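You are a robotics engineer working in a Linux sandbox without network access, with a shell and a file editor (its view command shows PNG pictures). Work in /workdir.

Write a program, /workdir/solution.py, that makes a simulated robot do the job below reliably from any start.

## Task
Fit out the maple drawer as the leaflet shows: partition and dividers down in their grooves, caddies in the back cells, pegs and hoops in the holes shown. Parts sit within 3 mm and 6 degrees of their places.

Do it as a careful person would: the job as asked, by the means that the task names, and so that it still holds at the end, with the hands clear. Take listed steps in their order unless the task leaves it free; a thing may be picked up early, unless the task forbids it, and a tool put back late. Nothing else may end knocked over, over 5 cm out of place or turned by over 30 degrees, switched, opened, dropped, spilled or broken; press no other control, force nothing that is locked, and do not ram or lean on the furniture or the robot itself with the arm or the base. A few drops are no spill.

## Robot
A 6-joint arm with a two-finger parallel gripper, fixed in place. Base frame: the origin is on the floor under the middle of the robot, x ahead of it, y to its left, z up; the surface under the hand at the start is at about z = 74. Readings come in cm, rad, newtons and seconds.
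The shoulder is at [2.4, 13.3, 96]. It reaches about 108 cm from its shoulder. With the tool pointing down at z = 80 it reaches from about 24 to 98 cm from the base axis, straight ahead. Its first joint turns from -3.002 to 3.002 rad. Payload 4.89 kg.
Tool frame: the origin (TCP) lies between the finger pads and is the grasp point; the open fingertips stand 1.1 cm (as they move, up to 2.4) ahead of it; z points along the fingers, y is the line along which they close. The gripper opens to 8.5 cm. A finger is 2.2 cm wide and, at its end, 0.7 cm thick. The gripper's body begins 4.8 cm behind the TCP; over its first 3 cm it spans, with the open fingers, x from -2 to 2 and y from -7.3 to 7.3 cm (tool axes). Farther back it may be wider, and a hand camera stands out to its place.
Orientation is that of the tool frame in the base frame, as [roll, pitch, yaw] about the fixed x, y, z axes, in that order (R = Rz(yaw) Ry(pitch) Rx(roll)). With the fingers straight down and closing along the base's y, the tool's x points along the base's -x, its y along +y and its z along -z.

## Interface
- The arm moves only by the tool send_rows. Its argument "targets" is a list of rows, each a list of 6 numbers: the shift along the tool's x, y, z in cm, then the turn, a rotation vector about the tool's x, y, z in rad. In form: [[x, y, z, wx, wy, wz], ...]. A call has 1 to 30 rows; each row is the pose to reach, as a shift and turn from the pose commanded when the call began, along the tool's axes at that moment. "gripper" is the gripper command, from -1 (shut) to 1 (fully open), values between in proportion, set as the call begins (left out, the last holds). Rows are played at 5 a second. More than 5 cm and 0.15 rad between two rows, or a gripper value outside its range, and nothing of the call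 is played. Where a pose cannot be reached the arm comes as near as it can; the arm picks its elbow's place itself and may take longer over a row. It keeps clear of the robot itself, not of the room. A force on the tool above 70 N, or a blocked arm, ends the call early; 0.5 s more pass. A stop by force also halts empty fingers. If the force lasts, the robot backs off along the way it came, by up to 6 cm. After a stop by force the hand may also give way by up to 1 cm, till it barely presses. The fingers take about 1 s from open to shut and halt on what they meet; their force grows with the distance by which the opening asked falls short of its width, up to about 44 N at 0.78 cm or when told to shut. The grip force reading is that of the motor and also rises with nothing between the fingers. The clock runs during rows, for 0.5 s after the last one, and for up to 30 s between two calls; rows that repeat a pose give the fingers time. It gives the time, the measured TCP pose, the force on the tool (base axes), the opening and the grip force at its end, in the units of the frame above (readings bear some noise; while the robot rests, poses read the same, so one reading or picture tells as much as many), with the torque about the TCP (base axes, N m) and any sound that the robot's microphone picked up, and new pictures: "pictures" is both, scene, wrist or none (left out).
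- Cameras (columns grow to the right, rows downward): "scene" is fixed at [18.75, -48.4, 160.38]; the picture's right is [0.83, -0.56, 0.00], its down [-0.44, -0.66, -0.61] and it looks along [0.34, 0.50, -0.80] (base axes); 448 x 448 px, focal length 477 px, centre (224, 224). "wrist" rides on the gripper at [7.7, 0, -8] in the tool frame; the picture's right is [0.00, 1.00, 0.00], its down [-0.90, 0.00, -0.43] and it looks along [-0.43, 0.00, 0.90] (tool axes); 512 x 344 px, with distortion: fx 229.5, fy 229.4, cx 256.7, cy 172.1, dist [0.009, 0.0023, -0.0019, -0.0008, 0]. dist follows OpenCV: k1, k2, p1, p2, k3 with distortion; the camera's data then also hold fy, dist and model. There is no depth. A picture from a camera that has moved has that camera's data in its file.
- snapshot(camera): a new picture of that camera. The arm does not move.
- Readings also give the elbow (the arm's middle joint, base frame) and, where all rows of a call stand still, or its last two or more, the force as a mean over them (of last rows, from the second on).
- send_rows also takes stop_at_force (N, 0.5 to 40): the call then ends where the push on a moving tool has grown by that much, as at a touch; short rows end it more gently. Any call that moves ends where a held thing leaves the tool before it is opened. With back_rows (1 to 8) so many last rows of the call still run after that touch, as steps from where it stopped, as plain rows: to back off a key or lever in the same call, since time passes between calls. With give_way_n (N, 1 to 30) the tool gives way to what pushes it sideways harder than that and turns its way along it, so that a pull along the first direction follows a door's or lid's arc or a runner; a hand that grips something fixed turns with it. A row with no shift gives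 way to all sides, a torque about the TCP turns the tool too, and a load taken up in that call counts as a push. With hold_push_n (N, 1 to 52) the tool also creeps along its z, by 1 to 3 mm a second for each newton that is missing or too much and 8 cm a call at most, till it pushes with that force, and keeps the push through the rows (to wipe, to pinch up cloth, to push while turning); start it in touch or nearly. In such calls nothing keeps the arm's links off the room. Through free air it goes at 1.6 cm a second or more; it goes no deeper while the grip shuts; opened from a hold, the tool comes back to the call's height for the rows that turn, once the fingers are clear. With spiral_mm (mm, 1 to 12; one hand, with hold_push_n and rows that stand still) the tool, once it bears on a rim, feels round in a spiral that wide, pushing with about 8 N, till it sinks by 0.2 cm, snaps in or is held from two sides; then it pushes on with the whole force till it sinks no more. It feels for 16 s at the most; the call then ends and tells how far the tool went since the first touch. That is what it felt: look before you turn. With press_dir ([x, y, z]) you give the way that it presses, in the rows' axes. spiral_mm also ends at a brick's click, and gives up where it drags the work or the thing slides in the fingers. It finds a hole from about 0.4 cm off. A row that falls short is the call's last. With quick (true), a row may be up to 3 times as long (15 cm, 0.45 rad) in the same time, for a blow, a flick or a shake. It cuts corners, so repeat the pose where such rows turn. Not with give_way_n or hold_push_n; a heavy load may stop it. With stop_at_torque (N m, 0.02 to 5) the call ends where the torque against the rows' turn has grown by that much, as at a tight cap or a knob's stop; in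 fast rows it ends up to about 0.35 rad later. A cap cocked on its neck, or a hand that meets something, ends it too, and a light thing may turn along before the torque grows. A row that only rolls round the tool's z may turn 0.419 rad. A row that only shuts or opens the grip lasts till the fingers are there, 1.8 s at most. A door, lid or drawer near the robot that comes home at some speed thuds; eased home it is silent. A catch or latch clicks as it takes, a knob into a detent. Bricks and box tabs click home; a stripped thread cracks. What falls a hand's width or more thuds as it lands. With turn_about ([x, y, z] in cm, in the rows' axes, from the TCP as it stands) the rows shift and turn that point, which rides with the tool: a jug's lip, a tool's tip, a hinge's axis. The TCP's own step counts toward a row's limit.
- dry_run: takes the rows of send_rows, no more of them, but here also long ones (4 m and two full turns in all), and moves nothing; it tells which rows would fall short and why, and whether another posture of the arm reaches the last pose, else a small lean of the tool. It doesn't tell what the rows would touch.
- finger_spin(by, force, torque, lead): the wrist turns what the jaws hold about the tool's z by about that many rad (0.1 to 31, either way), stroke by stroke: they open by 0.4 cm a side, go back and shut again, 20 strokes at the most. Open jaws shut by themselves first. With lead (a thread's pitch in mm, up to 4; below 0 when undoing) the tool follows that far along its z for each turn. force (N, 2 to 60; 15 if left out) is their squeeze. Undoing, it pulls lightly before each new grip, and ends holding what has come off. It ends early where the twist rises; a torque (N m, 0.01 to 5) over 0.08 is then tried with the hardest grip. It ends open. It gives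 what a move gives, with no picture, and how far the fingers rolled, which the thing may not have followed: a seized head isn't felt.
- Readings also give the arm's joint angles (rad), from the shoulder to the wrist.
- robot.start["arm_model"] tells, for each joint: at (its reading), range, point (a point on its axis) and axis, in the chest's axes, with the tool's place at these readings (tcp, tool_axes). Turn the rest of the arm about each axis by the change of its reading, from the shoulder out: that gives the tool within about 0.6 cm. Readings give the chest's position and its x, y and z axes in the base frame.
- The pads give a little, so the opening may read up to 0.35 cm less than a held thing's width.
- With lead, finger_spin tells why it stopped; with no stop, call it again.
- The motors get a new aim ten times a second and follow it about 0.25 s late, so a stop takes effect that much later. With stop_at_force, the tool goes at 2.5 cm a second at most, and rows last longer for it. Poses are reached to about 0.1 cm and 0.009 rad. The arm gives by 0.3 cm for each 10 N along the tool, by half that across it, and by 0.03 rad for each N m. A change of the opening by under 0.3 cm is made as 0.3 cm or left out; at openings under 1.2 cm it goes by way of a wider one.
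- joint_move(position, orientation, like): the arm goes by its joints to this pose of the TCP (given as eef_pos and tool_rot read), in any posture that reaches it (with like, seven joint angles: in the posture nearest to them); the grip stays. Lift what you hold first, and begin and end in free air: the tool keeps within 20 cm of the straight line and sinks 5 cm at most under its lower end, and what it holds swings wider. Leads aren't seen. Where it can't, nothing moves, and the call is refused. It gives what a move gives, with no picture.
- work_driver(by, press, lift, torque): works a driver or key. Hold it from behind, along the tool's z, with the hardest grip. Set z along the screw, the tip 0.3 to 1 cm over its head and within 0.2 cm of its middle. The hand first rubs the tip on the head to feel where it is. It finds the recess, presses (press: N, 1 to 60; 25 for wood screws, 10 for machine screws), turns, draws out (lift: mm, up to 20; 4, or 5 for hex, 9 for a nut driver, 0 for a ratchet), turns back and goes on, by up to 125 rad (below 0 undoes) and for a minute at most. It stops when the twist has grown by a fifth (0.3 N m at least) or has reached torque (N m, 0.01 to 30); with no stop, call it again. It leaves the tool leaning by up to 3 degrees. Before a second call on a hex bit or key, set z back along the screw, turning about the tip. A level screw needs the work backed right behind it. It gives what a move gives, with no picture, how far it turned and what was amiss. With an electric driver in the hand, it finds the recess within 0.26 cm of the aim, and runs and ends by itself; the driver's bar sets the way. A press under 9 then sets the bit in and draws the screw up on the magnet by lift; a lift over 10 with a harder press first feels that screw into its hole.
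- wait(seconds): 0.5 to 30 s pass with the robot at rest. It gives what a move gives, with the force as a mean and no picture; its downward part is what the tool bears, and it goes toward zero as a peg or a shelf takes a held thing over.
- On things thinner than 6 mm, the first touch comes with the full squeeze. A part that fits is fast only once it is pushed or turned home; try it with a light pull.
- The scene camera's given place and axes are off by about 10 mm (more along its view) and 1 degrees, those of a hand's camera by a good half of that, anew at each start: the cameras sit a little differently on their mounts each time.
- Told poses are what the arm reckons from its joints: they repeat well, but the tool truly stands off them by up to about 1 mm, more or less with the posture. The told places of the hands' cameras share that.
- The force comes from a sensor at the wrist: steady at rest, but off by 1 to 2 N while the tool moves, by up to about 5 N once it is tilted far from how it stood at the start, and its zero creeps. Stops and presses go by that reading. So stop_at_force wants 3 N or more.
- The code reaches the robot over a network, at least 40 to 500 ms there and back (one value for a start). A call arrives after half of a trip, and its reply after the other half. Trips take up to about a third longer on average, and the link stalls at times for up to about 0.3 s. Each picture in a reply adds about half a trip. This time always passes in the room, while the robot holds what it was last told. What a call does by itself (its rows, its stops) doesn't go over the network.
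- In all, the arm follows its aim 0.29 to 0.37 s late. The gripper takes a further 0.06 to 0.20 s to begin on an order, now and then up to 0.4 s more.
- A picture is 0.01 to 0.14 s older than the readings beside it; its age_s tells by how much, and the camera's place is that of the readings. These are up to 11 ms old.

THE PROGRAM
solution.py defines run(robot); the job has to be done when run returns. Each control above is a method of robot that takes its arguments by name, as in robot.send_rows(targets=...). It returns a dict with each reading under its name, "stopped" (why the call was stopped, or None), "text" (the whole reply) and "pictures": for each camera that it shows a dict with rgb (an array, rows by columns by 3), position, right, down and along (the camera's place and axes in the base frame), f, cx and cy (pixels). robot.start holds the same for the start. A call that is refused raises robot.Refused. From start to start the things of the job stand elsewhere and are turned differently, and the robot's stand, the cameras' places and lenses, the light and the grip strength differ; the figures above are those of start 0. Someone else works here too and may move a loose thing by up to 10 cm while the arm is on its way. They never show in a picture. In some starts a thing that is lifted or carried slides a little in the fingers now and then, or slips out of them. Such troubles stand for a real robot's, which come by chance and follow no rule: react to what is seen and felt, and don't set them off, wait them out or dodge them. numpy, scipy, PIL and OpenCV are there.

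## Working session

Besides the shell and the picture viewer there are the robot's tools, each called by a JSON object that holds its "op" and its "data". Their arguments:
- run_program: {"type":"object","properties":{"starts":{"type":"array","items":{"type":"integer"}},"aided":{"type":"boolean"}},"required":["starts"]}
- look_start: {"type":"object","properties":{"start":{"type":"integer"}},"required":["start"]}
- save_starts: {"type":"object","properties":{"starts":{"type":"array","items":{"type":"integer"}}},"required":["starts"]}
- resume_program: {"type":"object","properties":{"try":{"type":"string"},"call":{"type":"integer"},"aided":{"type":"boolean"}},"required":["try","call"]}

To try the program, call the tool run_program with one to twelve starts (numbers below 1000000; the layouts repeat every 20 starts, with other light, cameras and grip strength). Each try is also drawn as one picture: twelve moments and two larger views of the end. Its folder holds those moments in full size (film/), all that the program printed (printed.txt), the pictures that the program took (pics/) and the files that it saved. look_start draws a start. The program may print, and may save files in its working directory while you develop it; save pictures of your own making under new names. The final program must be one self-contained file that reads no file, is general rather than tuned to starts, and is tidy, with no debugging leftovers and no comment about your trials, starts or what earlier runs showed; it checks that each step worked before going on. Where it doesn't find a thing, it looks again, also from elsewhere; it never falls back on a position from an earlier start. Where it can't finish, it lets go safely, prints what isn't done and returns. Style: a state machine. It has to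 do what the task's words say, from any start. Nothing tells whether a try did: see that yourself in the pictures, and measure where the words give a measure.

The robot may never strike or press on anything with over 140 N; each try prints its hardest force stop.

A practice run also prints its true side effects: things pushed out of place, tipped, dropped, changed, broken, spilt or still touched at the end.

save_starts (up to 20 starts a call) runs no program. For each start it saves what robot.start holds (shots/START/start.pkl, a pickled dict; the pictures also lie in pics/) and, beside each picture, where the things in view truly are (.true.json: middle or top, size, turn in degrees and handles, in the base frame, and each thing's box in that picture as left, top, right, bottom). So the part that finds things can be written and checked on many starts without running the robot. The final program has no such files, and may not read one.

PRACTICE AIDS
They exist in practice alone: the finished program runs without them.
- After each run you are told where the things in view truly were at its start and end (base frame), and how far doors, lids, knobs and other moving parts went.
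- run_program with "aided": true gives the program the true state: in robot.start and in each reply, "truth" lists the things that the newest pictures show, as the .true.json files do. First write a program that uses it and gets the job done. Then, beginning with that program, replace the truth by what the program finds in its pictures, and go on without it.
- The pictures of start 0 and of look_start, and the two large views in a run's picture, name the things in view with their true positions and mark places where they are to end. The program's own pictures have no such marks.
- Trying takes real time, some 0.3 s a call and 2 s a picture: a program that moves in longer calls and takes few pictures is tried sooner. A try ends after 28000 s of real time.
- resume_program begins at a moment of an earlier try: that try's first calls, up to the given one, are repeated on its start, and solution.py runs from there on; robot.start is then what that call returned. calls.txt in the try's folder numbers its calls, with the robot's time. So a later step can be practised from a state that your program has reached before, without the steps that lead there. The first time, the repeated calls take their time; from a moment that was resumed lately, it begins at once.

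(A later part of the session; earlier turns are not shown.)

```bash
cd /workdir; cat dev/exp4.py dev/set_x.py; cat dev/ev.sh dev/lg.sh; for s in 163 168; do echo == $s; grep -n "^ *[0-9.]* \(release\|choose\|survey\|straighten\)\|GIVE\|sits\|EXP" runs/023_start$s/log.txt | cut -c1-150 | head -70; done
```

```text
# ---- development only: compare ways of searching for a hole
ER = np.random.default_rng()
def shifted_target(self, base, dx, dy, dyaw):
    m = base @ self.hold
    return Frame(m.p + m.R @ [dx, dy, 0] * [1, 1, 0], spin(dyaw) @ m.R) @ self.hold.inverse()
def slow(self, z, force=3.5):
    return self.arm.move(self.arm.aim.at_height(z), stride=0.15, stop_at_force=force)
def try_search(self, how, base):
    arm, kind, z0 = self.arm, self.part.kind, base.p[2]
    arm.move(arm.aim.at_height(z0 + kind.entry + 1.0), base.raised(kind.entry + 1.0), base.raised(kind.entry + 0.4), stride=1.0, rest=1)
    notes = []
    if slow(self, z0 + kind.entry - 0.55):
        how = "direct"
    else:
        touch = arm.pose.p[2]; notes.append("touch %.2f" % (touch - z0))
        if how == "peck":
            if kind in BOARDS: offs = [(0, y) for y in (0.08, -0.08, 0.16, -0.16, 0.24, -0.24, 0.12, -0.12)]
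            else: offs = [(r * np.cos(a), r * np.sin(a)) for r, n in ((0.15, 6), (0.29, 12)) for a in np.arange(n) * 2 * np.pi / n]
            for k, (dx, dy) in enumerate(offs):
                over = shifted_target(self, base, dx, dy, 0).at_height(touch + 0.3)
                if arm.move(arm.aim.at_height(touch + 0.3), over, over.raised(-0.7), stride=0.15, stop_at_force=3.5) or arm.pose.p[2] < touch - 0.3: break
            notes.append("pecks %d" % (k + 1))
        else:
            for k, radius in enumerate((0.14, 0.22, 0.32)):
                if how == "spiral":
                    arm.play([arm.aim] * 10, hold_push_n=10, spiral_mm=3 + k, press_dir=list(-arm.aim.R[2]))
                else:
                    middle = base.at_height(arm.pose.p[2] - 0.17)
                    twist = radius / (20 if kind is HOOPS else 60) * (kind is not PEGS)
                    arm.move(arm.aim.raised(-0.17), rest=0)
                    poses = [shifted_target(self, middle, radius * np.cos(p) * (kind not in BOARDS), radius * np.sin(p), twist * np.sin(2.5 * p)) for p in np.linspace(0, 3 * np.pi, 16)]
                    arm.play(poses + [middle], **({"stop_at_force": 6} if how == "wigstop" else {}))
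                    notes.append("%s%.2f" % ("S" * arm.stopped, touch - arm.pose.p[2]))
                ok = arm.pose.p[2] < touch - 0.6 or slow(self, touch - 0.65, 5)
                notes.append("(%.2f)" % (touch - arm.pose.p[2]))
                if ok or kind in BOARDS and touch - arm.pose.p[2] > 0.4: break
    if arm.pose.p[2] < z0 + kind.entry - 0.5:
        arm.feel(arm.aim.at_height(z0 - 0.5), 5)
    return how, notes
_centre = Job.centre
def centre(self):
    arm, kind = self.arm, self.part.kind
    key = ("exp", SLOTS.index(self.slot))
    if self.aside or self.tries[key] or kind is CADDIES or angle(arm.aim.R[:, 2], -UP) > 0.3: return _centre(self)
    self.tries[key] = 1
    hows = ["peck", "wiggle", "wigstop"] + ["spiral"] * (kind is PEGS)
    for how in ER.permutation(hows):
        true = arm.pose
        arm.jaws(arm.width + 0.8); arm.jaws(0)
        if arm.width < 0.3: return self.lose()
        self.hold = arm.pose.inverse() @ nearest(self.goals(), self.part.pose); self.target = true = Frame(arm.pose.p, arm.aim.R)
        size, a = ER.choice([0.14, 0.2, 0.27]), ER.uniform(0, 2 * np.pi)
        off = (0, size * 0.7 * np.sign(np.sin(a))) if kind in BOARDS else (size * np.cos(a), size * np.sin(a))
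        yaw = ER.normal() * (0.0015 if kind in BOARDS else 0.005)
        t0 = arm.reply["clock"]
        did, notes = try_search(self, str(how), shifted_target(self, true, *off, yaw))
        log("   EXP", nm(self.part), did, "size %.2f yaw %.1f" % (size, yaw * 1e3), "height %.2f" % self.height(), "t %.0f" % (arm.reply["clock"] - t0), (arm.pose.p - true.p)[:2], *notes)
        if not self.holding(): return self.lose()
        if self.height() > 0.25:
            arm.move(arm.aim.at_height(true.p[2] + kind.entry + 3), stride=1.0, rest=2)
            self.loose = kind not in BOARDS
            return self.straighten if kind in BOARDS else self.align
    return _centre(self)
Job.centre = centre
DROP_SETS = []
ONLY = [0,1,3,8,9,10,11,12,13,14]
#!/bin/bash
# ev.sh BATCH: unusual events per start
for d in /workdir/runs/$1_*; do echo "== $(basename $d)"; awk '/^ *[0-9]+\.[0-9] /{t=$1; st=$2; nm=$3; if(st=="search"||st=="shove"||st=="set_aside"||st=="straighten"||st=="reorient") printf "%d:%s(%s) ",t,st,nm} /LOSE/{printf "[LOSE in %s%s] ",st,($0~/left the tool/?" slip":"")} /GIVE UP/{printf "GIVEUP "} /DROPPED/{printf "DROP "} END{print ""}' $d/log.txt; done
#!/bin/bash
# lg.sh RUN t0 t1 [width]: log lines between two clock times
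awk -v a=$2 -v b=$3 '/^ *[0-9]+\.[0-9] /{t=$1} t>=a&&t<=b' /workdir/runs/$1/log.txt | sed 's/  */ /g' | cut -c1-${4:-170}
== 163
1:   0.0 survey  [ 55.82  -5.29 108.7 ] w 8.51
22:  47.6 choose  [57.68 -7.79 90.78] w 8.51
43:   EXP partition direct size 0.14 yaw 2.4 height 1.15 t 9 [-0.02  0.03]
44: 119.8 straighten partition [56.62  9.09 90.28] w 1.19
59: 144.6 release partition [56.67  9.05 87.17] w 1.19
61:   sits partition sup 0.76 col 0.53 [-0.03 -0.04 -0.  ]
62: 148.7 choose partition [56.66  9.04 94.72] w 2.11
83:   EXP long direct size 0.14 yaw 0.1 height 1.41 t 8 [ 0.03 -0.01]
84: 187.1 straighten long divider [56.65 15.71 89.85] w 0.79
101: 213.2 release long divider [56.92 15.69 86.86] w 0.79
103:   sits long sup 0.57 col 0.45 [-0.09 -0.17  0.  ]
104: 217.8 choose long divider [56.84 15.74 94.32] w 1.85
124: 241.8 straighten cross divider [60.9  20.28 90.27] w 0.79
136: 264.0 straighten cross divider [60.91 20.01 90.95] w 0.79
148: 287.3 straighten cross divider [60.93 20.22 90.64] w 0.79
158: 330.4 choose cross divider [61.43 38.6  98.89] w 1.82
178: 369.8 straighten cross divider [60.84 20.38 89.99] w 0.79
190: 392.4 straighten cross divider [60.8  20.21 90.93] w 0.79
202: 415.6 straighten cross divider [60.82 20.23 90.8 ] w 0.79
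212: 458.5 choose cross divider [61.6  38.72 98.95] w 1.82
230: 488.2 choose cross divider [58.56 44.89 98.9 ] w 0.0
250: 521.0 straighten cross divider [60.83 20.58 89.88] w 0.79
262: 543.5 straighten cross divider [60.92 20.32 91.48] w 0.79
274: 566.6 straighten cross divider [60.86 20.33 91.25] w 0.79
284: 610.4 choose cross divider [61.57 38.64 98.94] w 1.82
304: 650.1 straighten cross divider [60.87 20.36 90.  ] w 0.79
306:GIVE UP could not straighten the cross divider
307: 662.5 choose cross divider [69.82 10.79 95.96] w 1.82
328:   EXP hoop wigstop size 0.27 yaw 8.2 height 0.58 t 24 [-0.16 -0.4 ] touch 1.02 0.04 (0.09) S0.05 (0.15) 0.34 (0.44)
363: 758.8 release hoop [ 66.02 -24.55  84.78] w 1.45
379: 781.8 choose hoop [ 70.28 -22.93 100.95] w 2.44
403: 817.0 release hoop [66.42 -0.62 84.41] w 1.49
405:   sits hoop sup 0.54 col 0.99 [ 0.05  0.02 -0.06]
406: 821.1 choose hoop [64.25 -0.71 91.64] w 2.44
432:   EXP hoop wiggle size 0.14 yaw -8.9 height 0.02 t 12 [ 0.22 -0.03] touch 0.88 0.16 (0.60)
433:   EXP hoop peck size 0.14 yaw 2.2 height 0.63 t 12 [-0.03  0.01] touch 0.95 pecks 3
449: 889.9 release hoop [63.24 -0.72 84.47] w 1.45
451:   sits hoop sup 0.53 col 0.94 [-0.08  0.03 -0.01]
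452: 895.2 choose hoop [63.46 -0.76 92.02] w 2.44
471:   sits hoop sup 0.72 col 0.55 [-0.08  0.   -0.03]
473:   sits hoop sup 0.62 col 0.73 [-0.01  0.    0.01]
478: 932.0 choose hoop [ 71.41 -24.15  98.95] w 0.0
485:   sits hoop sup 0.73 col 0.56 [-0.06  0.   -0.05]
487:   sits hoop sup 0.61 col 0.77 [-0.01 -0.01 -0.01]
492: 958.1 choose hoop [ 67.62 -29.66  98.96] w 0.0
512:   sits hoop sup 0.60 col 0.71 [-0.07  0.   -0.06]
514:   sits hoop sup 0.35 col -0.53 [-0.01  0.1  -0.08]
523: 999.4 choose hoop [ 66.53 -18.63  98.99] w 0.0
530:   sits hoop sup 0.74 col 0.58 [-0.07  0.01 -0.06]
536:1028.4 choose hoop [ 71.49 -24.25  98.92] w 0.0
550:   sits partition sup 0.71 col 0.73 [ 0.07 -0.05 -0.08]
552:   sits long sup 0.04 col 0.34 [ 0.   -0.02 -0.02]
555:   sits hoop sup 0.65 col 0.72 [-0.03  0.03 -0.04]
563:   sits long sup 0.04 col 0.34 [ 0.   -0.02 -0.02]
565:1060.5 choose hoop [ 68.28  -4.51 101.75] w 2.48
568:   sits partition sup 0.74 col 0.31 [ 0.04 -0.05 -0.14]
570:   sits hoop sup 0.73 col 0.84 [-0.02  0.04 -0.03]
575:   sits hoop sup 0.43 col -0.97 [-0.02  0.13  0.01]
577:   sits hoop sup 0.09 col -0.91 [-0.35 -0.02  0.02]
579:1100.5 choose hoop [57.01 16.47 94.46] w 2.48
584:   sits partition sup 0.73 col 0.61 [ 0.09 -0.03 -0.13]
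590:   sits hoop sup 0.65 col 0.92 [-0.04 -0.02 -0.01]
601:1155.8 choose hoop [ 53.95  52.88 104.39] w 2.48
626:1204.8 release hoop [ 61.06 -24.94  84.42] w 1.45
636:   sits hoop sup 0.65 col 0.79 [-0.07  0.01 -0.  ]
645:   sits hoop sup 0.15 col -1.00 [ 0.1  -0.12  0.23]
647:   sits hoop sup 0.06 col -0.98 [ 0.12 -0.04  0.02]
649:1228.9 choose hoop [ 61.49 -28.34 100.94] w 2.44
654:   sits partition sup 0.76 col 0.88 [ 0.04 -0.05 -0.12]
656:   sits hoop sup 0.66 col 0.61 [-0.05  0.02 -0.04]
== 168
1:   0.0 survey  [ 56.71   5.28 102.59] w 8.51
21:  47.9 choose  [71.24  8.65 90.81] w 8.51
42:   EXP partition peck size 0.27 yaw -0.1 height 5.79 t 13 [0.   0.06] touch 6.06 pecks 3
43: 133.4 straighten partition [70.46  5.5  90.31] w 1.2
69: 176.4 release partition [70.72  5.46 83.92] w 1.2
71:   sits partition sup 0.58 col 0.56 [-0.02  0.03  0.01]
72: 180.6 choose partition [70.64  5.44 91.51] w 2.12
92: 207.9 straighten long divider [70.47 -1.44 89.98] w 0.81
104: 237.9 straighten long divider [70.35 -1.41 90.01] w 0.81
116: 262.8 straighten long divider [70.6  -1.41 90.01] w 0.81
126: 305.5 choose long divider [76.29 33.02 99.32] w 1.84
146: 339.0 straighten long divider [70.45 -1.42 90.11] w 0.81
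158: 364.1 straighten long divider [70.29 -1.41 90.15] w 0.81
170: 389.0 straighten long divider [70.32 -1.42 90.1 ] w 0.81
180: 431.6 choose long divider [76.26 33.   99.34] w 1.84
200: 464.7 straighten long divider [70.55 -1.41 89.9 ] w 0.81
212: 489.7 straighten long divider [70.52 -1.41 89.93] w 0.81
224: 514.8 straighten long divider [70.47 -1.42 89.96] w 0.81
234: 557.8 choose long divider [76.18 33.13 99.36] w 1.84
254: 589.8 straighten long divider [70.49 -1.4  91.99] w 0.81
256:GIVE UP could not straighten the long divider
257: 603.5 choose long divider [70.34 24.79 96.28] w 1.84
277: 628.8 straighten cross divider [66.07 -3.32 89.93] w 0.81
289: 651.0 straighten cross divider [66.09 -3.36 89.88] w 0.81
301: 674.8 straighten cross divider [66.16 -3.35 89.77] w 0.81
311: 719.5 choose cross divider [76.19 32.99 99.38] w 1.79
334: 762.6 straighten cross divider [65.99 -3.42 91.69] w 0.81
346: 786.6 straighten cross divider [66.11 -3.52 91.61] w 0.81
358: 809.2 straighten cross divider [66.1  -3.45 91.47] w 0.81
368: 853.5 choose cross divider [76.24 33.06 99.33] w 1.79
391: 891.8 straighten cross divider [66.07 -3.38 90.05] w 0.81
403: 914.1 straighten cross divider [66.06 -3.39 89.87] w 0.81
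415: 936.3 straighten cross divider [66.12 -3.38 89.75] w 0.81
425: 981.0 choose cross divider [76.18 33.1  99.33] w 1.79
442:1018.2 choose cross divider [76.13 33.09 98.94] w 0.0
462:1055.3 straighten cross divider [66.06 -3.38 90.04] w 0.81
464:GIVE UP could not straighten the cross divider
465:1068.1 choose cross divider [57.13  6.27 96.02] w 1.79
486:   EXP hoop wiggle size 0.14 yaw 10.6 height 1.19 t 22 [0.04 0.12] touch 1.84 -0.18 (-0.51) S-0.51 (-0.51) -0.35 (0.65)
490:   sits partition sup 0.17 col 0.17 [-0.23 -0.08  0.05]
494:1138.5 choose hoop [64.8   6.94 98.96] w 0.0
517:1181.0 release partition [70.41  5.42 82.45] w 1.2
519:   sits partition sup 0.50 col 0.27 [-0.05  0.05 -0.01]
520:1185.1 choose partition [70.4   5.42 89.94] w 2.12
523:   sits partition sup 0.18 col 0.62 [-0.14  0.03  0.06]
529:1206.9 choose partition [ 65.54   6.58 100.21] w 2.12
699:GIVE UP could not get the hoop down into its place
700:1442.2 choose hoop [52.48 61.06 96.04] w 1.61
725:1478.6 release partition [70.28  5.45 81.19] w 1.2
727:   sits partition sup 0.75 col 0.67 [-0.02 -0.01  0.08]
728:1482.7 choose partition [70.25  5.46 88.73] w 2.12
749:   EXP hoop wigstop size 0.14 yaw -7.4 height 1.46 t 20 [0.12 0.  ] touch 1.60 0.06 (0.07) 0.11 (0.12) S0.13 (0.14)
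773:1567.1 release hoop [64.21 14.41 84.76] w 1.45
775:   sits hoop sup 0.56 col 1.00 [0.   0.03 0.02]
776:1572.2 choose hoop [63.9  14.09 92.33] w 2.44
797:   EXP hoop direct size 0.14 yaw 4.0 height 0.40 t 4 [-0.13 -0.05]
813:1614.8 release hoop [68.24 15.1  84.5 ] w 1.45
815:   sits hoop sup 0.63 col 0.98 [-0.01  0.03  0.01]
816:1619.9 choose hoop [68.21 15.18 92.01] w 2.44
837:   EXP peg spiral size 0.14 yaw 5.7 height -0.06 t 9 [ 0.02 -0.07] touch 0.92 (0.98)
838:   EXP peg wiggle size 0.27 yaw 6.2 height 0.47 t 25 [0.17 0.17] touch 0.98 -0.01 (-0.01) 0.08 (0.10) 0.28 (0.51)
850:   sits peg sup 0.48 col 0.90 [-0.03 -0.04 -0.02]
852:1699.6 release peg [72.55  8.28 82.9 ] w 1.96
854:   sits peg sup 0.69 col 0.79 [-0.02 -0.01 -0.01]
855:1703.6 choose peg [73.07  6.34 90.06] w 2.88
879:   sits peg sup 0.17 col 0.66 [ 0.02 -0.01 -0.  ]
894:   sits peg sup 0.22 col 0.54 [-0.04  0.02  0.01]
909:   sits hoop sup 0.61 col 0.66 [-0.02  0.05  0.02]
911:   sits hoop sup 0.62 col 0.94 [-0.06  0.   -0.02]
913:   sits peg sup 0.83 col 0.74 [-0.04 -0.02 -0.03]
```

```bash
cd /workdir; dev/lg.sh 023_start168 90 240 170 | grep -v "drawer edges\|track board\|track leaflet"; echo ======; dev/lg.sh 023_start163 85 218 170 | grep -v "drawer edges\|track board\|track leaflet"
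```

```text
 90.6 grasp partition [72.42 31.09 87.2 ] w 3.13
 at pick [ 0.02 -0.05 0.02 -0.3 2.19 2.15] 
 track partition sup 0.82 col 0.37 n 94 step [-0.01 -0.01 -0. ] 0.000 err [0. 0. 0.]
 closed 1.2 step [ 0.01 -0.05 0.03 -0. 0. 0. ]
 96.9 carry partition [72.44 31.04 80.71] w 1.2
 106.1 align partition [70.43 5.41 91.11] w 1.2
 held partition *0.94 [ 0. -0.02 0. 0.21] 0.81 [-0.03 -0.02 0.01 0.22] 0.93 [-0. -0.01 0.06 0.15] err [0. 0. 0.]
 off [-0.02 0.02 -2.58] [ 0.6 -0.12 -4.72]
 held partition *0.93 [-0. 0.01 0. 0.35] 0.46 [-0.28 0.01 0. 0.22] 0.92 [-0. 0.01 0.06 0.19] err [0. 0. 0.]
 off [-0.03 0.02 -0.04] [-0.59 -0.49 3.36]
 109.3 insert partition [70.43 5.42 88.57] w 1.2
 down -0.10 [ 0.04 -0. ] [ 0.3 -0.3 0.3] [0.04, -0.07, 0.01] stopped in row 16: the force on the tool changed b
 114.8 centre partition [70.44 5.43 81.13] w 1.2
 EXP partition peck size 0.27 yaw -0.1 height 5.79 t 13 [0. 0.06] touch 6.06 pecks 3
 133.4 straighten partition [70.46 5.5 90.31] w 1.2
 on rim -2.20 [ 0.47 -0.17 -1.03] 
 140.7 carry partition [70.23 24.81 88.4 ] w 1.2
 144.9 align partition [70.48 5.4 92.3 ] w 1.2
 held partition *0.25 [ 0. 0.02 -0. -0.05] 0.37 [-0.63 0.01 -0. 0. ] 0.32 [ 0.01 -0.05 1.8 -0.27] err [0. 0. 0.]
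 off [-0.02 0.03 -2.58] [ 0.01 1. -3.44]
 held partition 0.26 [-0. -0. -0. -0.05] *0.40 [ 0.38 -0.01 0. -0.14] 0.34 [ 0.01 -0.06 1.12 0. ] err [0. 0. 0.]
 off [ 0.46 -0.07 -0.02] [ 0. 1.14 -2.8 ]
 held partition 0.24 [ 0. -0.01 -0. -0.07] 0.34 [ 0.61 -0.02 -0. -0.01] *0.35 [ 0. -0.02 0.2 0.11] err [0. 0. 0.]
 off [-0.04 -0.06 0.02] [ 0. 1.14 -2.97]
 150.0 insert partition [70.86 5.47 89.7 ] w 1.2
 down 1.73 [ 0.03 -0. ] [ 0.7 -0.1 1.5] [0.03, 0.29, 0.0] stopped in row 11: the force on the tool changed b
 searched 1.72 [0.09 0.01] [-0.4 -0.1 5.3] [-0.05, 0.13, 0.01] 
 down 1.72 [0.08 0.01] [-0.6 -0.4 0.8] [0.04, -0.15, 0.02] stopped in row 3: the force on the tool changed by
 searched 1.67 [0.09 0.05] [0.9 1.6 5.1] [0.0, 0.14, 0.06] 
 down 1.65 [0.06 0.02] [-0.4 0.4 0.7] [-0.02, -0.12, 0.04] stopped in row 3: the force on the tool changed by
 searched 1.60 [0.04 0.05] [0.7 0.8 2.7] [0.04, -0.07, 0.05] 
 down 1.44 [-0.02 0.02] [ 0.5 -0.1 -1.4] [0.01, 0.05, 0.01] stopped in row 3: the force on the tool changed by
 174.1 centre partition [70.8 5.43 83.86] w 1.2
 centre -0.13
 centre -0.02
 176.4 release partition [70.72 5.46 83.92] w 1.2
 sits partition sup 0.58 col 0.56 [-0.02 0.03 0.01]
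 180.6 choose partition [70.64 5.44 91.51] w 2.12
 chose 0
 chose 1 [72.44 35.28 77.53] [-0. 0. 1.] True [72.43 39.48 77.54] [ 0. -0. 1.] True
 180.6 approach long divider [70.64 5.44 91.51] w 2.12
 plan cost 0.26 grip [ 0. 0. -0.01] lean 0.00 open 2.8 roll 0.31
 track long sup 0.91 col 0.96 n 174 step [-0.03 0.01 0. ] 0.001 err [0. 0. 0.]
 184.6 grasp long divider [72.43 35.29 86.8 ] w 2.71
 at pick [ 0.02 0.07 -0.05 -3.13 2.86 2.9 ] 
 track long sup 0.78 col 0.98 n 139 step [-0.01 0.01 0. ] 0.001 err [0. 0. 0.]
 closed 0.81 step [ 0.03 0.08 -0.05 -0. 0. 0. ]
 190.9 carry long divider [72.43 35.23 80.29] w 0.81
 196.1 align long divider [70.45 -1.46 90.65] w 0.81
 held long 0.60 [ 0.01 -0.02 0. -0.21] 0.53 [-0.16 -0.02 0. 0.17] *0.80 [ 0. -0.02 0.11 0.17] err [0. 0. 0.]
 off [ 0.03 0.01 -2.48] [ 3.83 -0.5 3.39]
 held long *0.87 [-0.01 -0.03 -0.01 0.44] 0.91 [-0. -0.03 -0.01 0.56] 0.78 [ 0. -0.04 -0.04 0.41] err [0. 0. 0.]
 off [ 0.02 0.01 -0.01] [-1.13 3.02 3.39]
 202.7 insert long divider [70.48 -1.43 88.17] w 0.81
 down 5.79 [ 0.04 -0.05] [ 0.4 -0.4 0.2] [0.03, 0.0, 0.01] stopped in row 4: the force on the tool changed by
 207.9 straighten long divider [70.47 -1.44 89.98] w 0.81
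 on rim -0.14 [-0.39 -0.43 3.84] 
 215.0 carry long divider [70.17 24.77 86.8 ] w 0.81
 219.4 align long divider [70.41 -1.38 90.67] w 0.81
 held long 0.71 [-0.01 0.04 -0.01 -0.11] *0.90 [-0.08 0.04 0. 0.22] 0.83 [-0. 0.04 -0.06 0.37] err [0. 0. 0.]
 off [ 0.02 -0.06 -2.55] [ 4.35 -4.16 4.02]
 held long *0.73 [ 0.01 -0.03 -0. 0.23] 0.81 [ 0.02 -0.03 0. 0.2 ] 0.77 [ 0. -0.02 0.07 -0.44] err [0. 0. 0.]
 off [ 0.01 -0.01 0.02] [0.55 4.59 0.39]
 227.7 insert long divider [70.41 -1.43 88.1 ] w 0.81
 down 5.68 [-0.04 -0.01] [ 0.5 -0.2 -0.7] [0.03, 0.06, 0.0] stopped in row 3: the force on the tool changed by
 237.9 straighten long divider [70.35 -1.41 90.01] w 0.81
 on rim -0.06 [ 0.32 -0.2 1.44] 
======
 89.8 carry partition [57.46 36.12 80.77] w 1.19
 94.5 align partition [56.48 8.99 91.01] w 1.19
 held partition *0.69 [ 0. -0.03 0. 0.01] 0.53 [ 0.22 -0.03 -0. -0.54] 0.74 [-0. -0.03 0.1 0.2 ] err [0. 0. 0.]
 off [ 0.08 0.03 -2.48] [ 0.44 -0.63 5.29]
 held partition *0.82 [ 0. 0. 0. -0.01] 0.63 [ 0.09 0. -0. -0.08] 0.80 [-0. 0. 0.06 0.35] err [0. 0. 0.]
 off [ 0.04 -0.04 0.02] [ 1.67 -2.61 -1.91]
 99.3 insert partition [56.53 9.03 88.51] w 1.19
 down -0.07 [ 0.04 -0. ] [ 0.1 0.6 -0.6] [-0.06, -0.08, 0.02] stopped in row 16: the force on the tool changed b
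 104.7 centre partition [56.62 9. 81.16] w 1.19
 EXP partition direct size 0.14 yaw 2.4 height 1.15 t 9 [-0.02 0.03]
 119.8 straighten partition [56.62 9.09 90.28] w 1.19
 on rim -2.23 [-0.08 0.51 -0.22] 
 127.2 carry partition [56.44 29.25 92.98] w 1.19
 131.3 align partition [56.67 9.1 96.84] w 1.19
 held partition *0.20 [ 0. -0.15 -0. 0.08] 0.22 [-0.3 -0.15 -0. 0.1 ] 0.24 [ 0. -0.06 2.07 -0.1 ] err [0. 0. 0.]
 off [-0.06 -0.06 -2.54] [ 0.02 -2. 1.3 ]
 held partition *0.22 [ 0. -0.15 -0. 0.08] 0.23 [-0.3 -0.15 -0. 0.06] 0.29 [ 0. -0.24 1.88 0.11] err [0. 0. 0.]
 off [-0.02 -0.06 -0.04] [ 0.02 -2. 1.06]
 134.4 insert partition [56.64 9.12 94.34] w 1.19
 down 0.17 [ 0.03 -0.01] [-0.9 1.2 0. ] [-0.16, 0.01, 0.02] stopped in row 14: the force on the tool changed b
 144.6 centre partition [56.67 9.05 87.17] w 1.19
 centre -0.01
 144.6 release partition [56.67 9.05 87.17] w 1.19
 sits partition sup 0.76 col 0.53 [-0.03 -0.04 -0. ]
 148.7 choose partition [56.66 9.04 94.72] w 2.11
 chose 0
 chose 1 [57.48 40.31 77.58] [0. 0. 1.] True [57.47 44.5 77.57] [ 0. -0. 1.] True
 148.7 approach long divider [56.66 9.04 94.72] w 2.11
 plan cost 0.24 grip [ 0. 0. -0.01] lean 0.00 open 2.8 roll 0.46
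 track long sup 0.93 col 0.82 n 135 step [-0.07 0.03 0. ] 0.001 err [0. 0. 0.]
 152.8 grasp long divider [57.52 40.34 86.83] w 2.77
 at pick [ 0.07 -0.02 -0.02 -1.91 -1.27 -0.07] 
 track long sup 0.77 col 0.77 n 104 step [-0.03 0. 0. ] 0.001 err [0. 0. 0.]
 closed 0.79 step [ 0.1 -0.02 -0.02 -0. -0. -0. ]
 159.2 carry long divider [57.47 40.36 80.36] w 0.79
 163.7 align long divider [56.62 15.81 90.67] w 0.79
 held long *0.64 [-0. -0.03 0. -0.18] 0.60 [-0.13 -0.03 0.01 0.11] 0.66 [-0. -0.03 0.07 -0.02] err [0. 0. 0.]
 off [ 0.02 0.03 -2.58] [ 0.59 0.17 -2.41]
 held long 0.62 [-0. 0.03 0. 0.06] 0.56 [-0.14 0.03 0. 0.01] *0.76 [-0. 0.03 0.07 -0.04] err [0. 0. 0.]
 off [-0. 0.01 0.06] [ 0.59 0.21 -1.35]
 166.8 insert long divider [56.61 15.81 88.1 ] w 0.79
 down -0.10 [ 0.04 -0.01] [-0.8 0. 1.3] [0.0, -0.2, 0.03] stopped in row 16: the force on the tool changed b
 172.3 centre long divider [56.65 15.82 80.76] w 0.79
 EXP long direct size 0.14 yaw 0.1 height 1.41 t 8 [ 0.03 -0.01]
 187.1 straighten long divider [56.65 15.71 89.85] w 0.79
 on rim -2.17 [-0.67 1. -0.49] 
 194.0 carry long divider [56.5 29.02 92.35] w 0.79
 197.7 align long divider [56.64 15.67 96.16] w 0.79
 held long 0.09 [ 0. 0.19 -0. -0.11] 0.20 [ 0.62 -0.36 0. 0.15] *0.31 [ 0. -0.39 0.83 -0.26] err [0. 0. 0.]
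 off [ 0.01 0.05 -2.49] [0. 0. 3.02]
 held long 0.10 [ 0. 0.21 -0. -0.08] 0.28 [-0.28 -0.34 0. 0.33] *0.33 [-0. -0.37 0.75 0.24] err [0. 0. 0.]
 off [-0.04 0.06 0.02] [ 0.02 -2. 1.17]
 200.8 insert long divider [56.67 15.67 93.65] w 0.79
 down 0.39 [0.06 0.01] [-1.6 1.3 -1.1] [-0.08, -0.24, -0.05] stopped in row 13: the force on the tool changed b
 211.0 centre long divider [56.71 15.74 86.76] w 0.79
 centre -0.19
 centre -0.02
 213.2 release long divider [56.92 15.69 86.86] w 0.79
 sits long sup 0.57 col 0.45 [-0.09 -0.17 0. ]
 217.8 choose long divider [56.84 15.74 94.32] w 1.85
 chose 0
 chose 1 [57.48 48.71 77.58] [-0. -0. 1.] True [57.46 52.89 77.59] [ 0. -0. 1.] True
 217.8 approach cross divider [56.84 15.74 94.32] w 1.85
 plan cost 0.55 grip [ 1.3 0. -0.01] lean 0.00 open 2.8 roll 0.58
 track cross sup 0.91 col 0.95 n 101 step [ 0.01 0. -0. ] 0.000 err [0. 0. 0.]
```

```bash
cd /workdir; grep -h "pins \|^ *[0-9.]* insert hoop\|release hoop" runs/019*/log.txt runs/02[0-3]*/log.txt | awk '/insert hoop/{next} /release/{if(p)print "   -> released"; p=0; next} {print; p=1}' | sed 's/  */ /g' | cut -c1-100 | head -120
```

```text
 pins True [-0.08 -0. -0.01] [-0.13 -0. -0.02]
 -> released
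 pins True [-0.05 -0.04 -0.05] [-0. -0.04 0.01]
 -> released
 pins True [0.02 0.06 0.07] [ 0.2 0.07 -0.07]
 -> released
 pins True [-0.03 0.03 -0.14] [-0.01 0.03 -0.15]
 -> released
 pins True [-0.13 -0. -0.27] [ 0.06 0. -0.04]
 -> released
 pins True [ 0. -0.02 0.01] [-0.05 -0.02 -0.07]
 -> released
 pins True [ 0.28 -0.04 -0.34] [ 0.09 -0.03 -0.02]
 -> released
 pins True [-0.08 0.36 -0.42] [-0.35 0.37 -0.49]
 pins True [ 0.04 0. -0.01] [-0.14 -0. 0.51]
 -> released
 pins True [-0.15 0.04 0.67] [0.02 0.05 0.07]
 pins True [ 0.17 -0.05 -0.12] [ 0.07 -0.05 -0.02]
 -> released
 pins True [-0. 0.04 -0.06] [ 0.21 0.04 -0.29]
 -> released
 pins True [ 0.25 -0.04 -0.38] [ 0.05 -0.04 -0.1 ]
 -> released
 pins True [ 0.19 -0.03 -0.01] [-0.05 -0.03 -0.07]
 -> released
 pins True [-0.21 0.03 -0.28] [ 0.01 0.03 -0.14]
 -> released
 pins True [ 0.08 -0.05 -0.06] [ 0.14 -0.05 -0.28]
 -> released
 pins True [ 0. 0.05 -0.09] [-0.03 0.06 -0.28]
 -> released
 pins True [ 0.11 0.05 -0.12] [0.06 0.05 0. ]
 pins True [ 0. 0.05 -0.14] [ 0.05 0.05 -0.03]
 -> released
 pins True [-0.14 -0. -0.39] [ 0.04 -0.01 -0.04]
 -> released
 pins True [ 0.19 -0.13 -0.03] [ 0.27 -0.13 -0.11]
 -> released
 pins True [ 0. -0.01 -0.06] [ 0.03 -0.01 -0.21]
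 pins True [-0.44 -0.03 -0.12] [-0.51 -0.03 -0.04]
 -> released
 pins True [-0.32 0.15 0.45] [-0.16 0.16 0.12]
 -> released
 pins True [-0.02 -0.07 0.09] [ 0.04 -0.07 0. ]
 -> released
 pins True [ 0.05 0. -0.21] [ 0.04 0. -0.21]
 -> released
 pins True [ 0.02 0.07 -0. ] [ 0.23 0.07 -0.2 ]
 -> released
 pins True [-0.04 0.05 -0.03] [ 0.08 0.05 -0.11]
 -> released
 pins True [ 0.56 -0.43 -0.52] [ 0.64 -0.42 -0.15]
 pins True [ 0.53 0.05 -0.04] [ 0.65 0.05 -0.21]
 -> released
 pins True [ 0.06 0.03 -0.06] [ 0.01 0.03 -0.19]
 pins True [ 0.01 0.01 -0.04] [ 0.24 0.01 -0.22]
 -> released
 pins True [-0.05 0.03 0.07] [ 0.04 0.03 -0.04]
 pins True [-0.01 0.04 -0.08] [-0.05 0.05 -0.32]
 -> released
 pins True [-0.01 0.03 0.05] [ 0.02 0.03 -0.03]
 pins True [-0.01 -0.01 -0.01] [-0. -0.01 0.05]
 -> released
 pins True [-0.36 -0.17 -0.02] [-0.4 -0.17 -0.11]
 -> released
 pins True [-0.1 0.03 -0.2 ] [ 0.03 0.03 -0.08]
 -> released
 pins True [-0.24 -0.15 -0.14] [-0.37 -0.15 -0.22]
 -> released
 pins True [ 0. -0.02 -0.14] [ 0. -0.02 -0.02]
 pins True [-0.05 -0.03 -0.13] [-0.05 -0.03 -0. ]
 -> released
 pins True [ 0.13 0.03 -0.18] [ 0.05 0.03 -0.05]
 pins True [-0.01 0.02 -0.03] [0.06 0.02 0.06]
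 -> released
 pins True [-0.07 0.02 -0.01] [-0.17 0.02 -0.1 ]
 -> released
 pins True [1.54 0.04 0.82] [ 0.63 -0.02 0.09]
 pins False [-0.23 0.02 -0.35] [-0.18 0.02 -0.4 ]
 pins False [-0.04 0.01 -0.36] [-0.06 0.01 -0.4 ]
 pins False [-0.02 0.04 -0.49] [-0.05 0.04 -0.44]
 pins False [-0. -0.02 -0.49] [ 0. -0.02 -0.5 ]
 pins False [ 0.01 0.02 -0.51] [ 0.01 0.02 -0.51]
 pins False [ 0. -0.01 -0.52] [ 0. -0.01 -0.52]
 pins False [ 0.04 0.02 -0.51] [ 0.04 0.02 -0.51]
 pins False [-0.02 -0.02 -0.55] [-0.02 -0.02 -0.55]
 pins True [0.1 0.1 0.55] [-0.08 0.12 -0.15]
 -> released
 pins True [-0.17 0.04 -0.31] [ 0.06 0.04 -0.06]
 -> released
 pins True [-0.12 0.01 -0.33] [-0. 0.01 -0.06]
 -> released
 pins True [-0.09 -0.04 -0.04] [ 0. -0.04 0.03]
 -> released
 pins True [-0.01 0.03 -0.1 ] [-0. 0.03 -0.21]
 -> released
```

```bash
cd /workdir; dev/lg.sh 023_start166 1090 1420 170 | grep -v "drawer edges\|track board\|track leaflet" | head -150
```

```text
1094.5 choose peg [ 64.08 10.98 100.48] w 2.97
 chose 0
 chose 1 [54.71 -2.82 77.28] [-1. -0. 0.02] False
 chose 2 [54.71 -2.82 77.28] [-1. -0. 0.02] True
1094.5 approach peg [ 64.08 10.98 100.48] w 2.97
 plan cost 3.04 grip [-1.9 0. -3.5] lean 0.02 open 3.9699999999999998 roll -0.34
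 track peg sup 0.56 col 0.98 n 91 step [-0.03 -0.02 -0.06] 0.009 err [0. 0. 0.]
1125.2 grasp peg [54.47 -2.82 85.67] w 3.96
 at pick [-0.01 0.07 0.02 -1.59 -1.16 0.04] 
 track peg sup 0.54 col 0.89 n 89 step [-0.01 0.01 0.07] 0.021 err [0. 0. 0.]
 closed 1.96 step [-0.04 0.07 0.03 -0. 0.02 -0. ]
1132.0 carry peg [54.38 -2.86 79.14] w 1.96
1137.2 set_aside peg [ 68.53 -44.02 88.23] w 1.96
 held peg *0.58 [ 0.04 -0.01 0.03 6.19] 0.38 [ 0.32 -0.01 -0. -0.02] 0.59 [ 0. -0.02 0.13 -0.03] 0.60 [ 0.09 -0.01 -0.07 27.46] err [0. 0. 0.]
 held peg *0.54 [-0.01 0.03 0.02 4.57] 0.54 [-0.02 0.03 -0. 0.16] 0.54 [ 0. 0.02 0.05 -0.08] 0.55 [ 0.1 0.02 0.33 -103.52] err [0. 0. 0.]
 aside 0.01 [-1. 0. -0.] [0.4 0.6 0. ] stopped in row 7: the force on the tool changed by
 track peg sup 0.66 col 0.81 n 259 step [-0.03 -0.04 0.14] 0.050 err [0. 0. 0.]
1166.5 choose peg [ 73.41 -43.75 99.02] w 2.93
1166.5 review peg [ 73.41 -43.75 99.02] w 2.93
 sits partition sup 0.78 col 0.84 [-0.17 -0.05 -0.07]
 or sup 0.77 [-0.02 0. -0. 0.02 -0.01 -0. ]
 sits long sup 0.86 col 0.89 [-0.07 -0.03 -0.08]
 or sup 0.84 [ 0.01 -0.01 0.01 0.01 0. 0. ]
 sits cross sup 0.75 col 0.89 [ 0.03 0.05 -0.1 ]
 or sup 0.75 [-0.01 0.01 -0.01 0. -0. -0. ]
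 track caddy sup 0.70 col 0.44 n 654 step [0. 0.04 0.03] 0.006 err [0. 0. 0.]
 track caddy sup 0.73 col 0.65 n 921 step [0.05 0.03 0.01] 0.004 err [0. 0. 0.]
 sits hoop sup 0.65 col 0.98 [ 0.02 0. -0.01]
 or sup 0.64 [ 0.02 -0. 0. 0. 0. 0. ]
 sits hoop sup 0.61 col 0.99 [ 0.05 -0.01 -0.01]
 or sup 0.60 [-0.02 0.01 -0. -0. -0. -0. ]
 sits hoop sup 0.47 col 0.97 [ 0.07 -0.01 -0.04]
 or sup 0.48 [-0.07 0.04 0.06 -0.01 -0.02 0. ]
 sits peg sup 0.81 col 0.88 [ 0.01 0.02 -0. ]
 or sup 0.81 [ 0.01 -0.01 0.01 0. 0. 0. ]
 sits peg sup 0.83 col 0.88 [-0.03 0.03 0.01]
 or sup 0.83 [ 0.01 -0. 0.01 -0. 0. 0. ]
 sits peg sup 0.78 col 0.84 [-0.01 0.01 0.01]
 or sup 0.78 [ 0. -0.01 0.01 0.01 -0. 0. ]
1184.9 choose peg [56.39 -6.94 99.1 ] w 2.93
 chose 0
 chose 1 [ 68.91 -44.06 74.98] [-1. 0. 0.] True
1184.9 approach peg [56.39 -6.94 99.1 ] w 2.93
 plan cost 8.20 grip [-1.58 0. -0.47] lean 0.77 open 3.9699999999999998 roll -0.86
 track peg sup 0.72 col 0.76 n 95 step [-0.4 0. -0.01] 0.000 err [0. 0. 0.]
1194.3 grasp peg [ 61. -44.02 81.22] w 3.92
 at pick [ 0.04 -0.04 0.03 -0.91 5.19 -0.7 ] 
 track peg sup 0.79 col 0.74 n 94 step [ 0.05 0.03 -0.01] 0.002 err [0. 0. 0.]
 closed 1.96 step [ 0. -0.02 0.07 -0. 0.01 -0. ]
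1201.4 carry peg [ 65.37 -44. 76.82] w 1.96
1208.6 align peg [52.12 -4.33 90.95] w 1.96
 held peg *0.41 [-0. 0.02 -0. -0.44] 0.42 [-0.34 0.01 -0.02 -0.27] 0.42 [-0.7 0.08 0.56 0.24] err [0. 0. 0.]
 off [-0.07 -0.04 -6.71] [-2.05 -3.57 -2.55]
 held peg 0.28 [-0. 0.01 -0. -0.13] *0.42 [-0.31 0.17 0. 0.15] 0.40 [-0.56 0.15 0.42 0.01] err [0. 0. 0.]
 off [-0.23 0.1 0.23] [-1.04 -1.61 -1.01]
 held peg *0.42 [0. 0.01 0. 0.08] 0.22 [ 0.27 -0.09 -0.02 -0.28] 0.42 [-0.18 -0.03 0.23 -0.06] err [0. 0. 0.]
 off [-0.04 0. 0.06] [-0.54 -2.67 -2.49]
1213.5 insert peg [51.88 -4.3 84.43] w 1.96
 down 0.44 [-0.02 0. ] [ 1.5 -0.6 1.8] [-0.1, 0.09, 0.04] stopped in row 5: the force on the tool changed by
 searched 0.41 [ 0.09 -0.34] [ 1.52 -0.01 8.35] [0.01, 0.03, 0.07] 
 down 0.42 [ 0.04 -0.35] [ 1.6 -0.7 1.6] [-0.09, 0.11, 0.08] stopped in row 2: the force on the tool changed by
 searched 0.38 [-0.02 -0.36] [ 1.45 -0.31 8.22] [-0.1, 0.22, 0.11] 
 down 0.36 [-0.02 -0.36] [ 1.3 -0.3 1. ] [-0.02, 0.14, 0.07] stopped in row 3: the force on the tool changed by
 searched 0.35 [-0.49 -0.11] [ 1.79 -0.54 8.29] [-0.13, 0.29, 0.17] 
 down 0.34 [-0.47 -0.12] [ 1.4 -0.4 1.5] [-0.09, 0.1, 0.04] stopped in row 3: the force on the tool changed by
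 sits peg sup 0.04 col 0.80 [ 0.04 -0.06 -0.01]
1273.9 carry peg [51.34 -4.43 86.29] w 1.96
1292.2 set_aside peg [51.58 62.03 91.91] w 1.96
 held peg *0.47 [ -0.03 -0.06 -0.05 -15.97] 0.47 [-0.28 -0.08 0.02 0.78] 0.45 [-0.32 -0.08 0.1 -0.03] 0.56 [ -1.37 0.01 0.64 423.76] err [0. 0. 0.]
 held peg 0.49 [-0.01 0.07 -0.01 -4.47] *0.61 [ 0.07 0.07 -0.07 -1.14] 0.45 [-0.16 0.04 0.22 -0.25] 0.50 [ -0.72 0.06 0.29 317.92] err [0. 0. 0.]
 aside -0.30 [0. 0. 1.] [ 1.6 -0.3 1.9] stopped in row 8: the force on the tool changed by
 track peg sup 0.71 col 0.46 n 284 step [ 0. -0.05 -0.14] 0.010 err [0. 0. 0.]
1322.1 choose peg [54.47 62.81 99.21] w 2.97
 chose 0
 chose 1 [50.02 63.01 77.62] [ 0. -0. 1.] True
1322.1 approach peg [54.47 62.81 99.21] w 2.97
 plan cost 0.45 grip [0. 0. 0.25] lean 0.00 open 3.9699999999999998 roll -1.57
 track peg sup 0.48 col 0.53 n 95 step [ 0.2 -0.05 -0. ] 0.000 err [0. 0. 0.]
1325.8 approach peg [49.99 62.98 88.24] w 3.96
 plan cost 0.34 grip [0. 0. 0.25] lean 0.00 open 3.9699999999999998 roll -1.05
 track peg sup 0.46 col 0.70 n 95 step [-0.11 -0.1 -0. ] 0.000 err [0. 0. 0.]
1328.8 grasp peg [50.22 62.91 88.24] w 3.96
 at pick [-0.01 0.07 0.06 1.96 -2.74 -1.02] 
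 track peg sup 0.40 col 0.77 n 90 step [-0.1 0. -0. ] 0.001 err [0. 0. 0.]
 closed 2.0 step [-0.01 0.17 0.07 0. -0. -0. ]
1334.9 carry peg [50.17 62.84 81.8 ] w 2.0
1341.2 align peg [51.11 -2.75 92.86] w 2.0
 held peg *0.57 [ 0. 0.03 0. -0.13] 0.57 [ 0.05 0.03 -0.01 -0.81] 0.52 [-0. 0.03 0.19 -0.6 ] err [0. 0. 0.]
 off [ 0.07 -0. -7.62] [-1.63 1.43 -2.84]
 held peg *0.38 [ 0. -0. 0. -0.08] 0.46 [ 0.24 0.03 -0. -0.06] 0.44 [-0. -0. 0.76 -0.25] err [0. 0. 0.]
 off [0.03 0.03 0.09] [-1.65 1.51 -2.55]
1344.7 insert peg [51.16 -2.77 85.15] w 2.0
 down 0.97 [-0.02 -0.04] [0.5 0.7 0.9] [-0.06, 0.02, 0.0] stopped in row 4: the force on the tool changed by
 searched 0.70 [ 0.11 -0.33] [0.09 0.77 7.46] [0.12, -0.04, 0.01] 
 down 0.65 [ 0.04 -0.31] [ 0.1 0.3 -0.2] [-0.04, 0.05, -0.02] stopped in row 3: the force on the tool changed by
 searched 0.45 [-0. -0.3] [-0.08 0.2 7.49] [-0.11, 0.1, 0.01] 
 down 0.44 [-0.03 -0.25] [ 0.7 -0.2 0.6] [-0.02, 0.0, 0.0] stopped in row 2: the force on the tool changed by
 searched 0.23 [-0.51 -0.04] [0.19 0.17 7.52] [-0.19, 0.17, 0.0] 
 down 0.20 [-0.51 -0.02] [0. 0.5 0.1] [-0.04, 0.01, 0.02] stopped in row 3: the force on the tool changed by
 sits peg sup 0.26 col 0.37 [ 0.12 -0.07 0.02]
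1405.0 align peg [50.65 -2.75 87.06] w 1.96
 held peg *0.52 [ -0.02 -0.07 -0.02 -23.29] 0.45 [-0.21 -0.07 0. 0.45] 0.45 [-0. -0.07 0.04 -0.18] 0.61 [-0.07 -0.06 -0.54 13.94] err [0. 0. 0.]
 off [ 0.5 0.12 -1.85] [ 6.82 22.51 0.1 ]
 held peg *0.51 [ 0.02 0.02 -0.02 -2.92] 0.35 [-0.51 -0.07 0. 0.05] 0.50 [-0. 0.02 0.08 -0.1 ] 0.58 [-0.09 0.02 -0.47 40.1 ] err [0. 0. 0.]
 off [-0.02 -0.03 -0.01] [1.69 3.48 2.54]
1407.0 insert peg [51.19 -2.62 85.2 ] w 1.96
 down 0.25 [ 0.09 -0.03] [0.1 0.1 0.7] [-0.04, -0.02, 0.0] stopped in row 6: the force on the tool changed by
1410.2 centre peg [51.24 -2.66 83.34] w 1.96
1410.2 release peg [51.24 -2.66 83.34] w 1.96
 sits peg sup 0.51 col 0.95 [-0.03 0. 0.01]
1414.2 choose peg [51.39 -2.63 90.84] w 2.97
1414.2 inspect peg [51.39 -2.63 90.84] w 2.97
 sits partition sup 0.76 col 0.86 [-0.16 -0.01 0.01]
 or sup 0.76 [-0.01 -0. 0.01 0. -0. 0. ]
 sits long sup 0.84 col 0.83 [-0.06 -0.02 -0.04]
 or sup 0.85 [-0. 0. -0. -0.01 0. -0. ]
 sits cross sup 0.69 col 0.82 [-0.03 0.06 -0.03]
 or sup 0.70 [ 0.03 0. -0. -0. 0. -0. ]
 track caddy sup 0.70 col 0.13 n 572 step [-0.04 -0.02 0.01] 0.004 err [0. 0. 0.]
 sits hoop sup 0.60 col 0.97 [0.05 0. 0.04]
 or sup 0.62 [-0.01 0.01 0.01 -0. -0. 0. ]
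 sits hoop sup 0.64 col 0.99 [ 0.06 -0. 0.01]
 or sup 0.66 [ 0. 0.01 0.02 -0.01 0. -0. ]
 sits hoop sup 0.60 col 0.99 [0.07 0. 0.02]
 or sup 0.62 [-0.01 0.01 0.02 -0.01 -0. 0. ]
 sits peg sup 0.83 col 0.83 [0.02 0.03 0.03]
 or sup 0.83 [ 0. -0. 0.01 0. 0. 0. ]
 sits peg sup 0.79 col 0.85 [-0.02 0.05 0.06]
 or sup 0.78 [ 0. -0.01 0.04 0. 0. 0. ]
 sits peg sup 0.73 col 0.54 [-0.01 0.02 0.03]
 or sup 0.75 [ 0.01 -0. 0.03 0. 0. 0. ]
 sits peg sup 0.62 col 0.59 [-0.17 -0.14 0.21]
 or sup 0.69 [ 0.08 0.18 0.36 -0.02 0.01 0. ]
```

```bash
cd /workdir/dev; export OMP_NUM_THREADS=1 OPENBLAS_NUM_THREADS=1; cat v8.py; grep -n "PEG" ../src/b2_shapes.py; python v8.py 023_start166 1190 1310 1325 1414 1420 1426
```

```text
from vw import *
run=sys.argv[1]; ts=[float(t) for t in sys.argv[2:]]
Vs,D=views(run)
print([(round(v.t),v.tag[:2]) for v in Vs if min(ts)-5<v.t<max(ts)+5])
sheet([overlay(at(run,t),[],sc=1,text='%.0f %s'%(at(run,t).t,at(run,t).tag),gain=1.3) for t in ts],2)
197:PEG = Shape(rods=[((0, 0, -0.25), (0, 0, -0.85), 0.8), ((0, 0, -0.65), (0, 0, -6.56), 0.98),
[(1194, 'ap'), (1199, 'gr'), (1209, 'al'), (1212, 'al'), (1214, 'al'), (1272, 'in'), (1292, 'se'), (1296, 'se'), (1304, 'se'), (1309, 'se'), (1315, 'se'), (1322, 'se'), (1326, 'ap'), (1329, 'ap'), (1333, 'gr'), (1341, 'al'), (1345, 'al'), (1403, 'in'), (1405, 'al'), (1407, 'al'), (1414, 're'), (1421, 'in'), (1425, 'in'), (1430, 'in')]
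```

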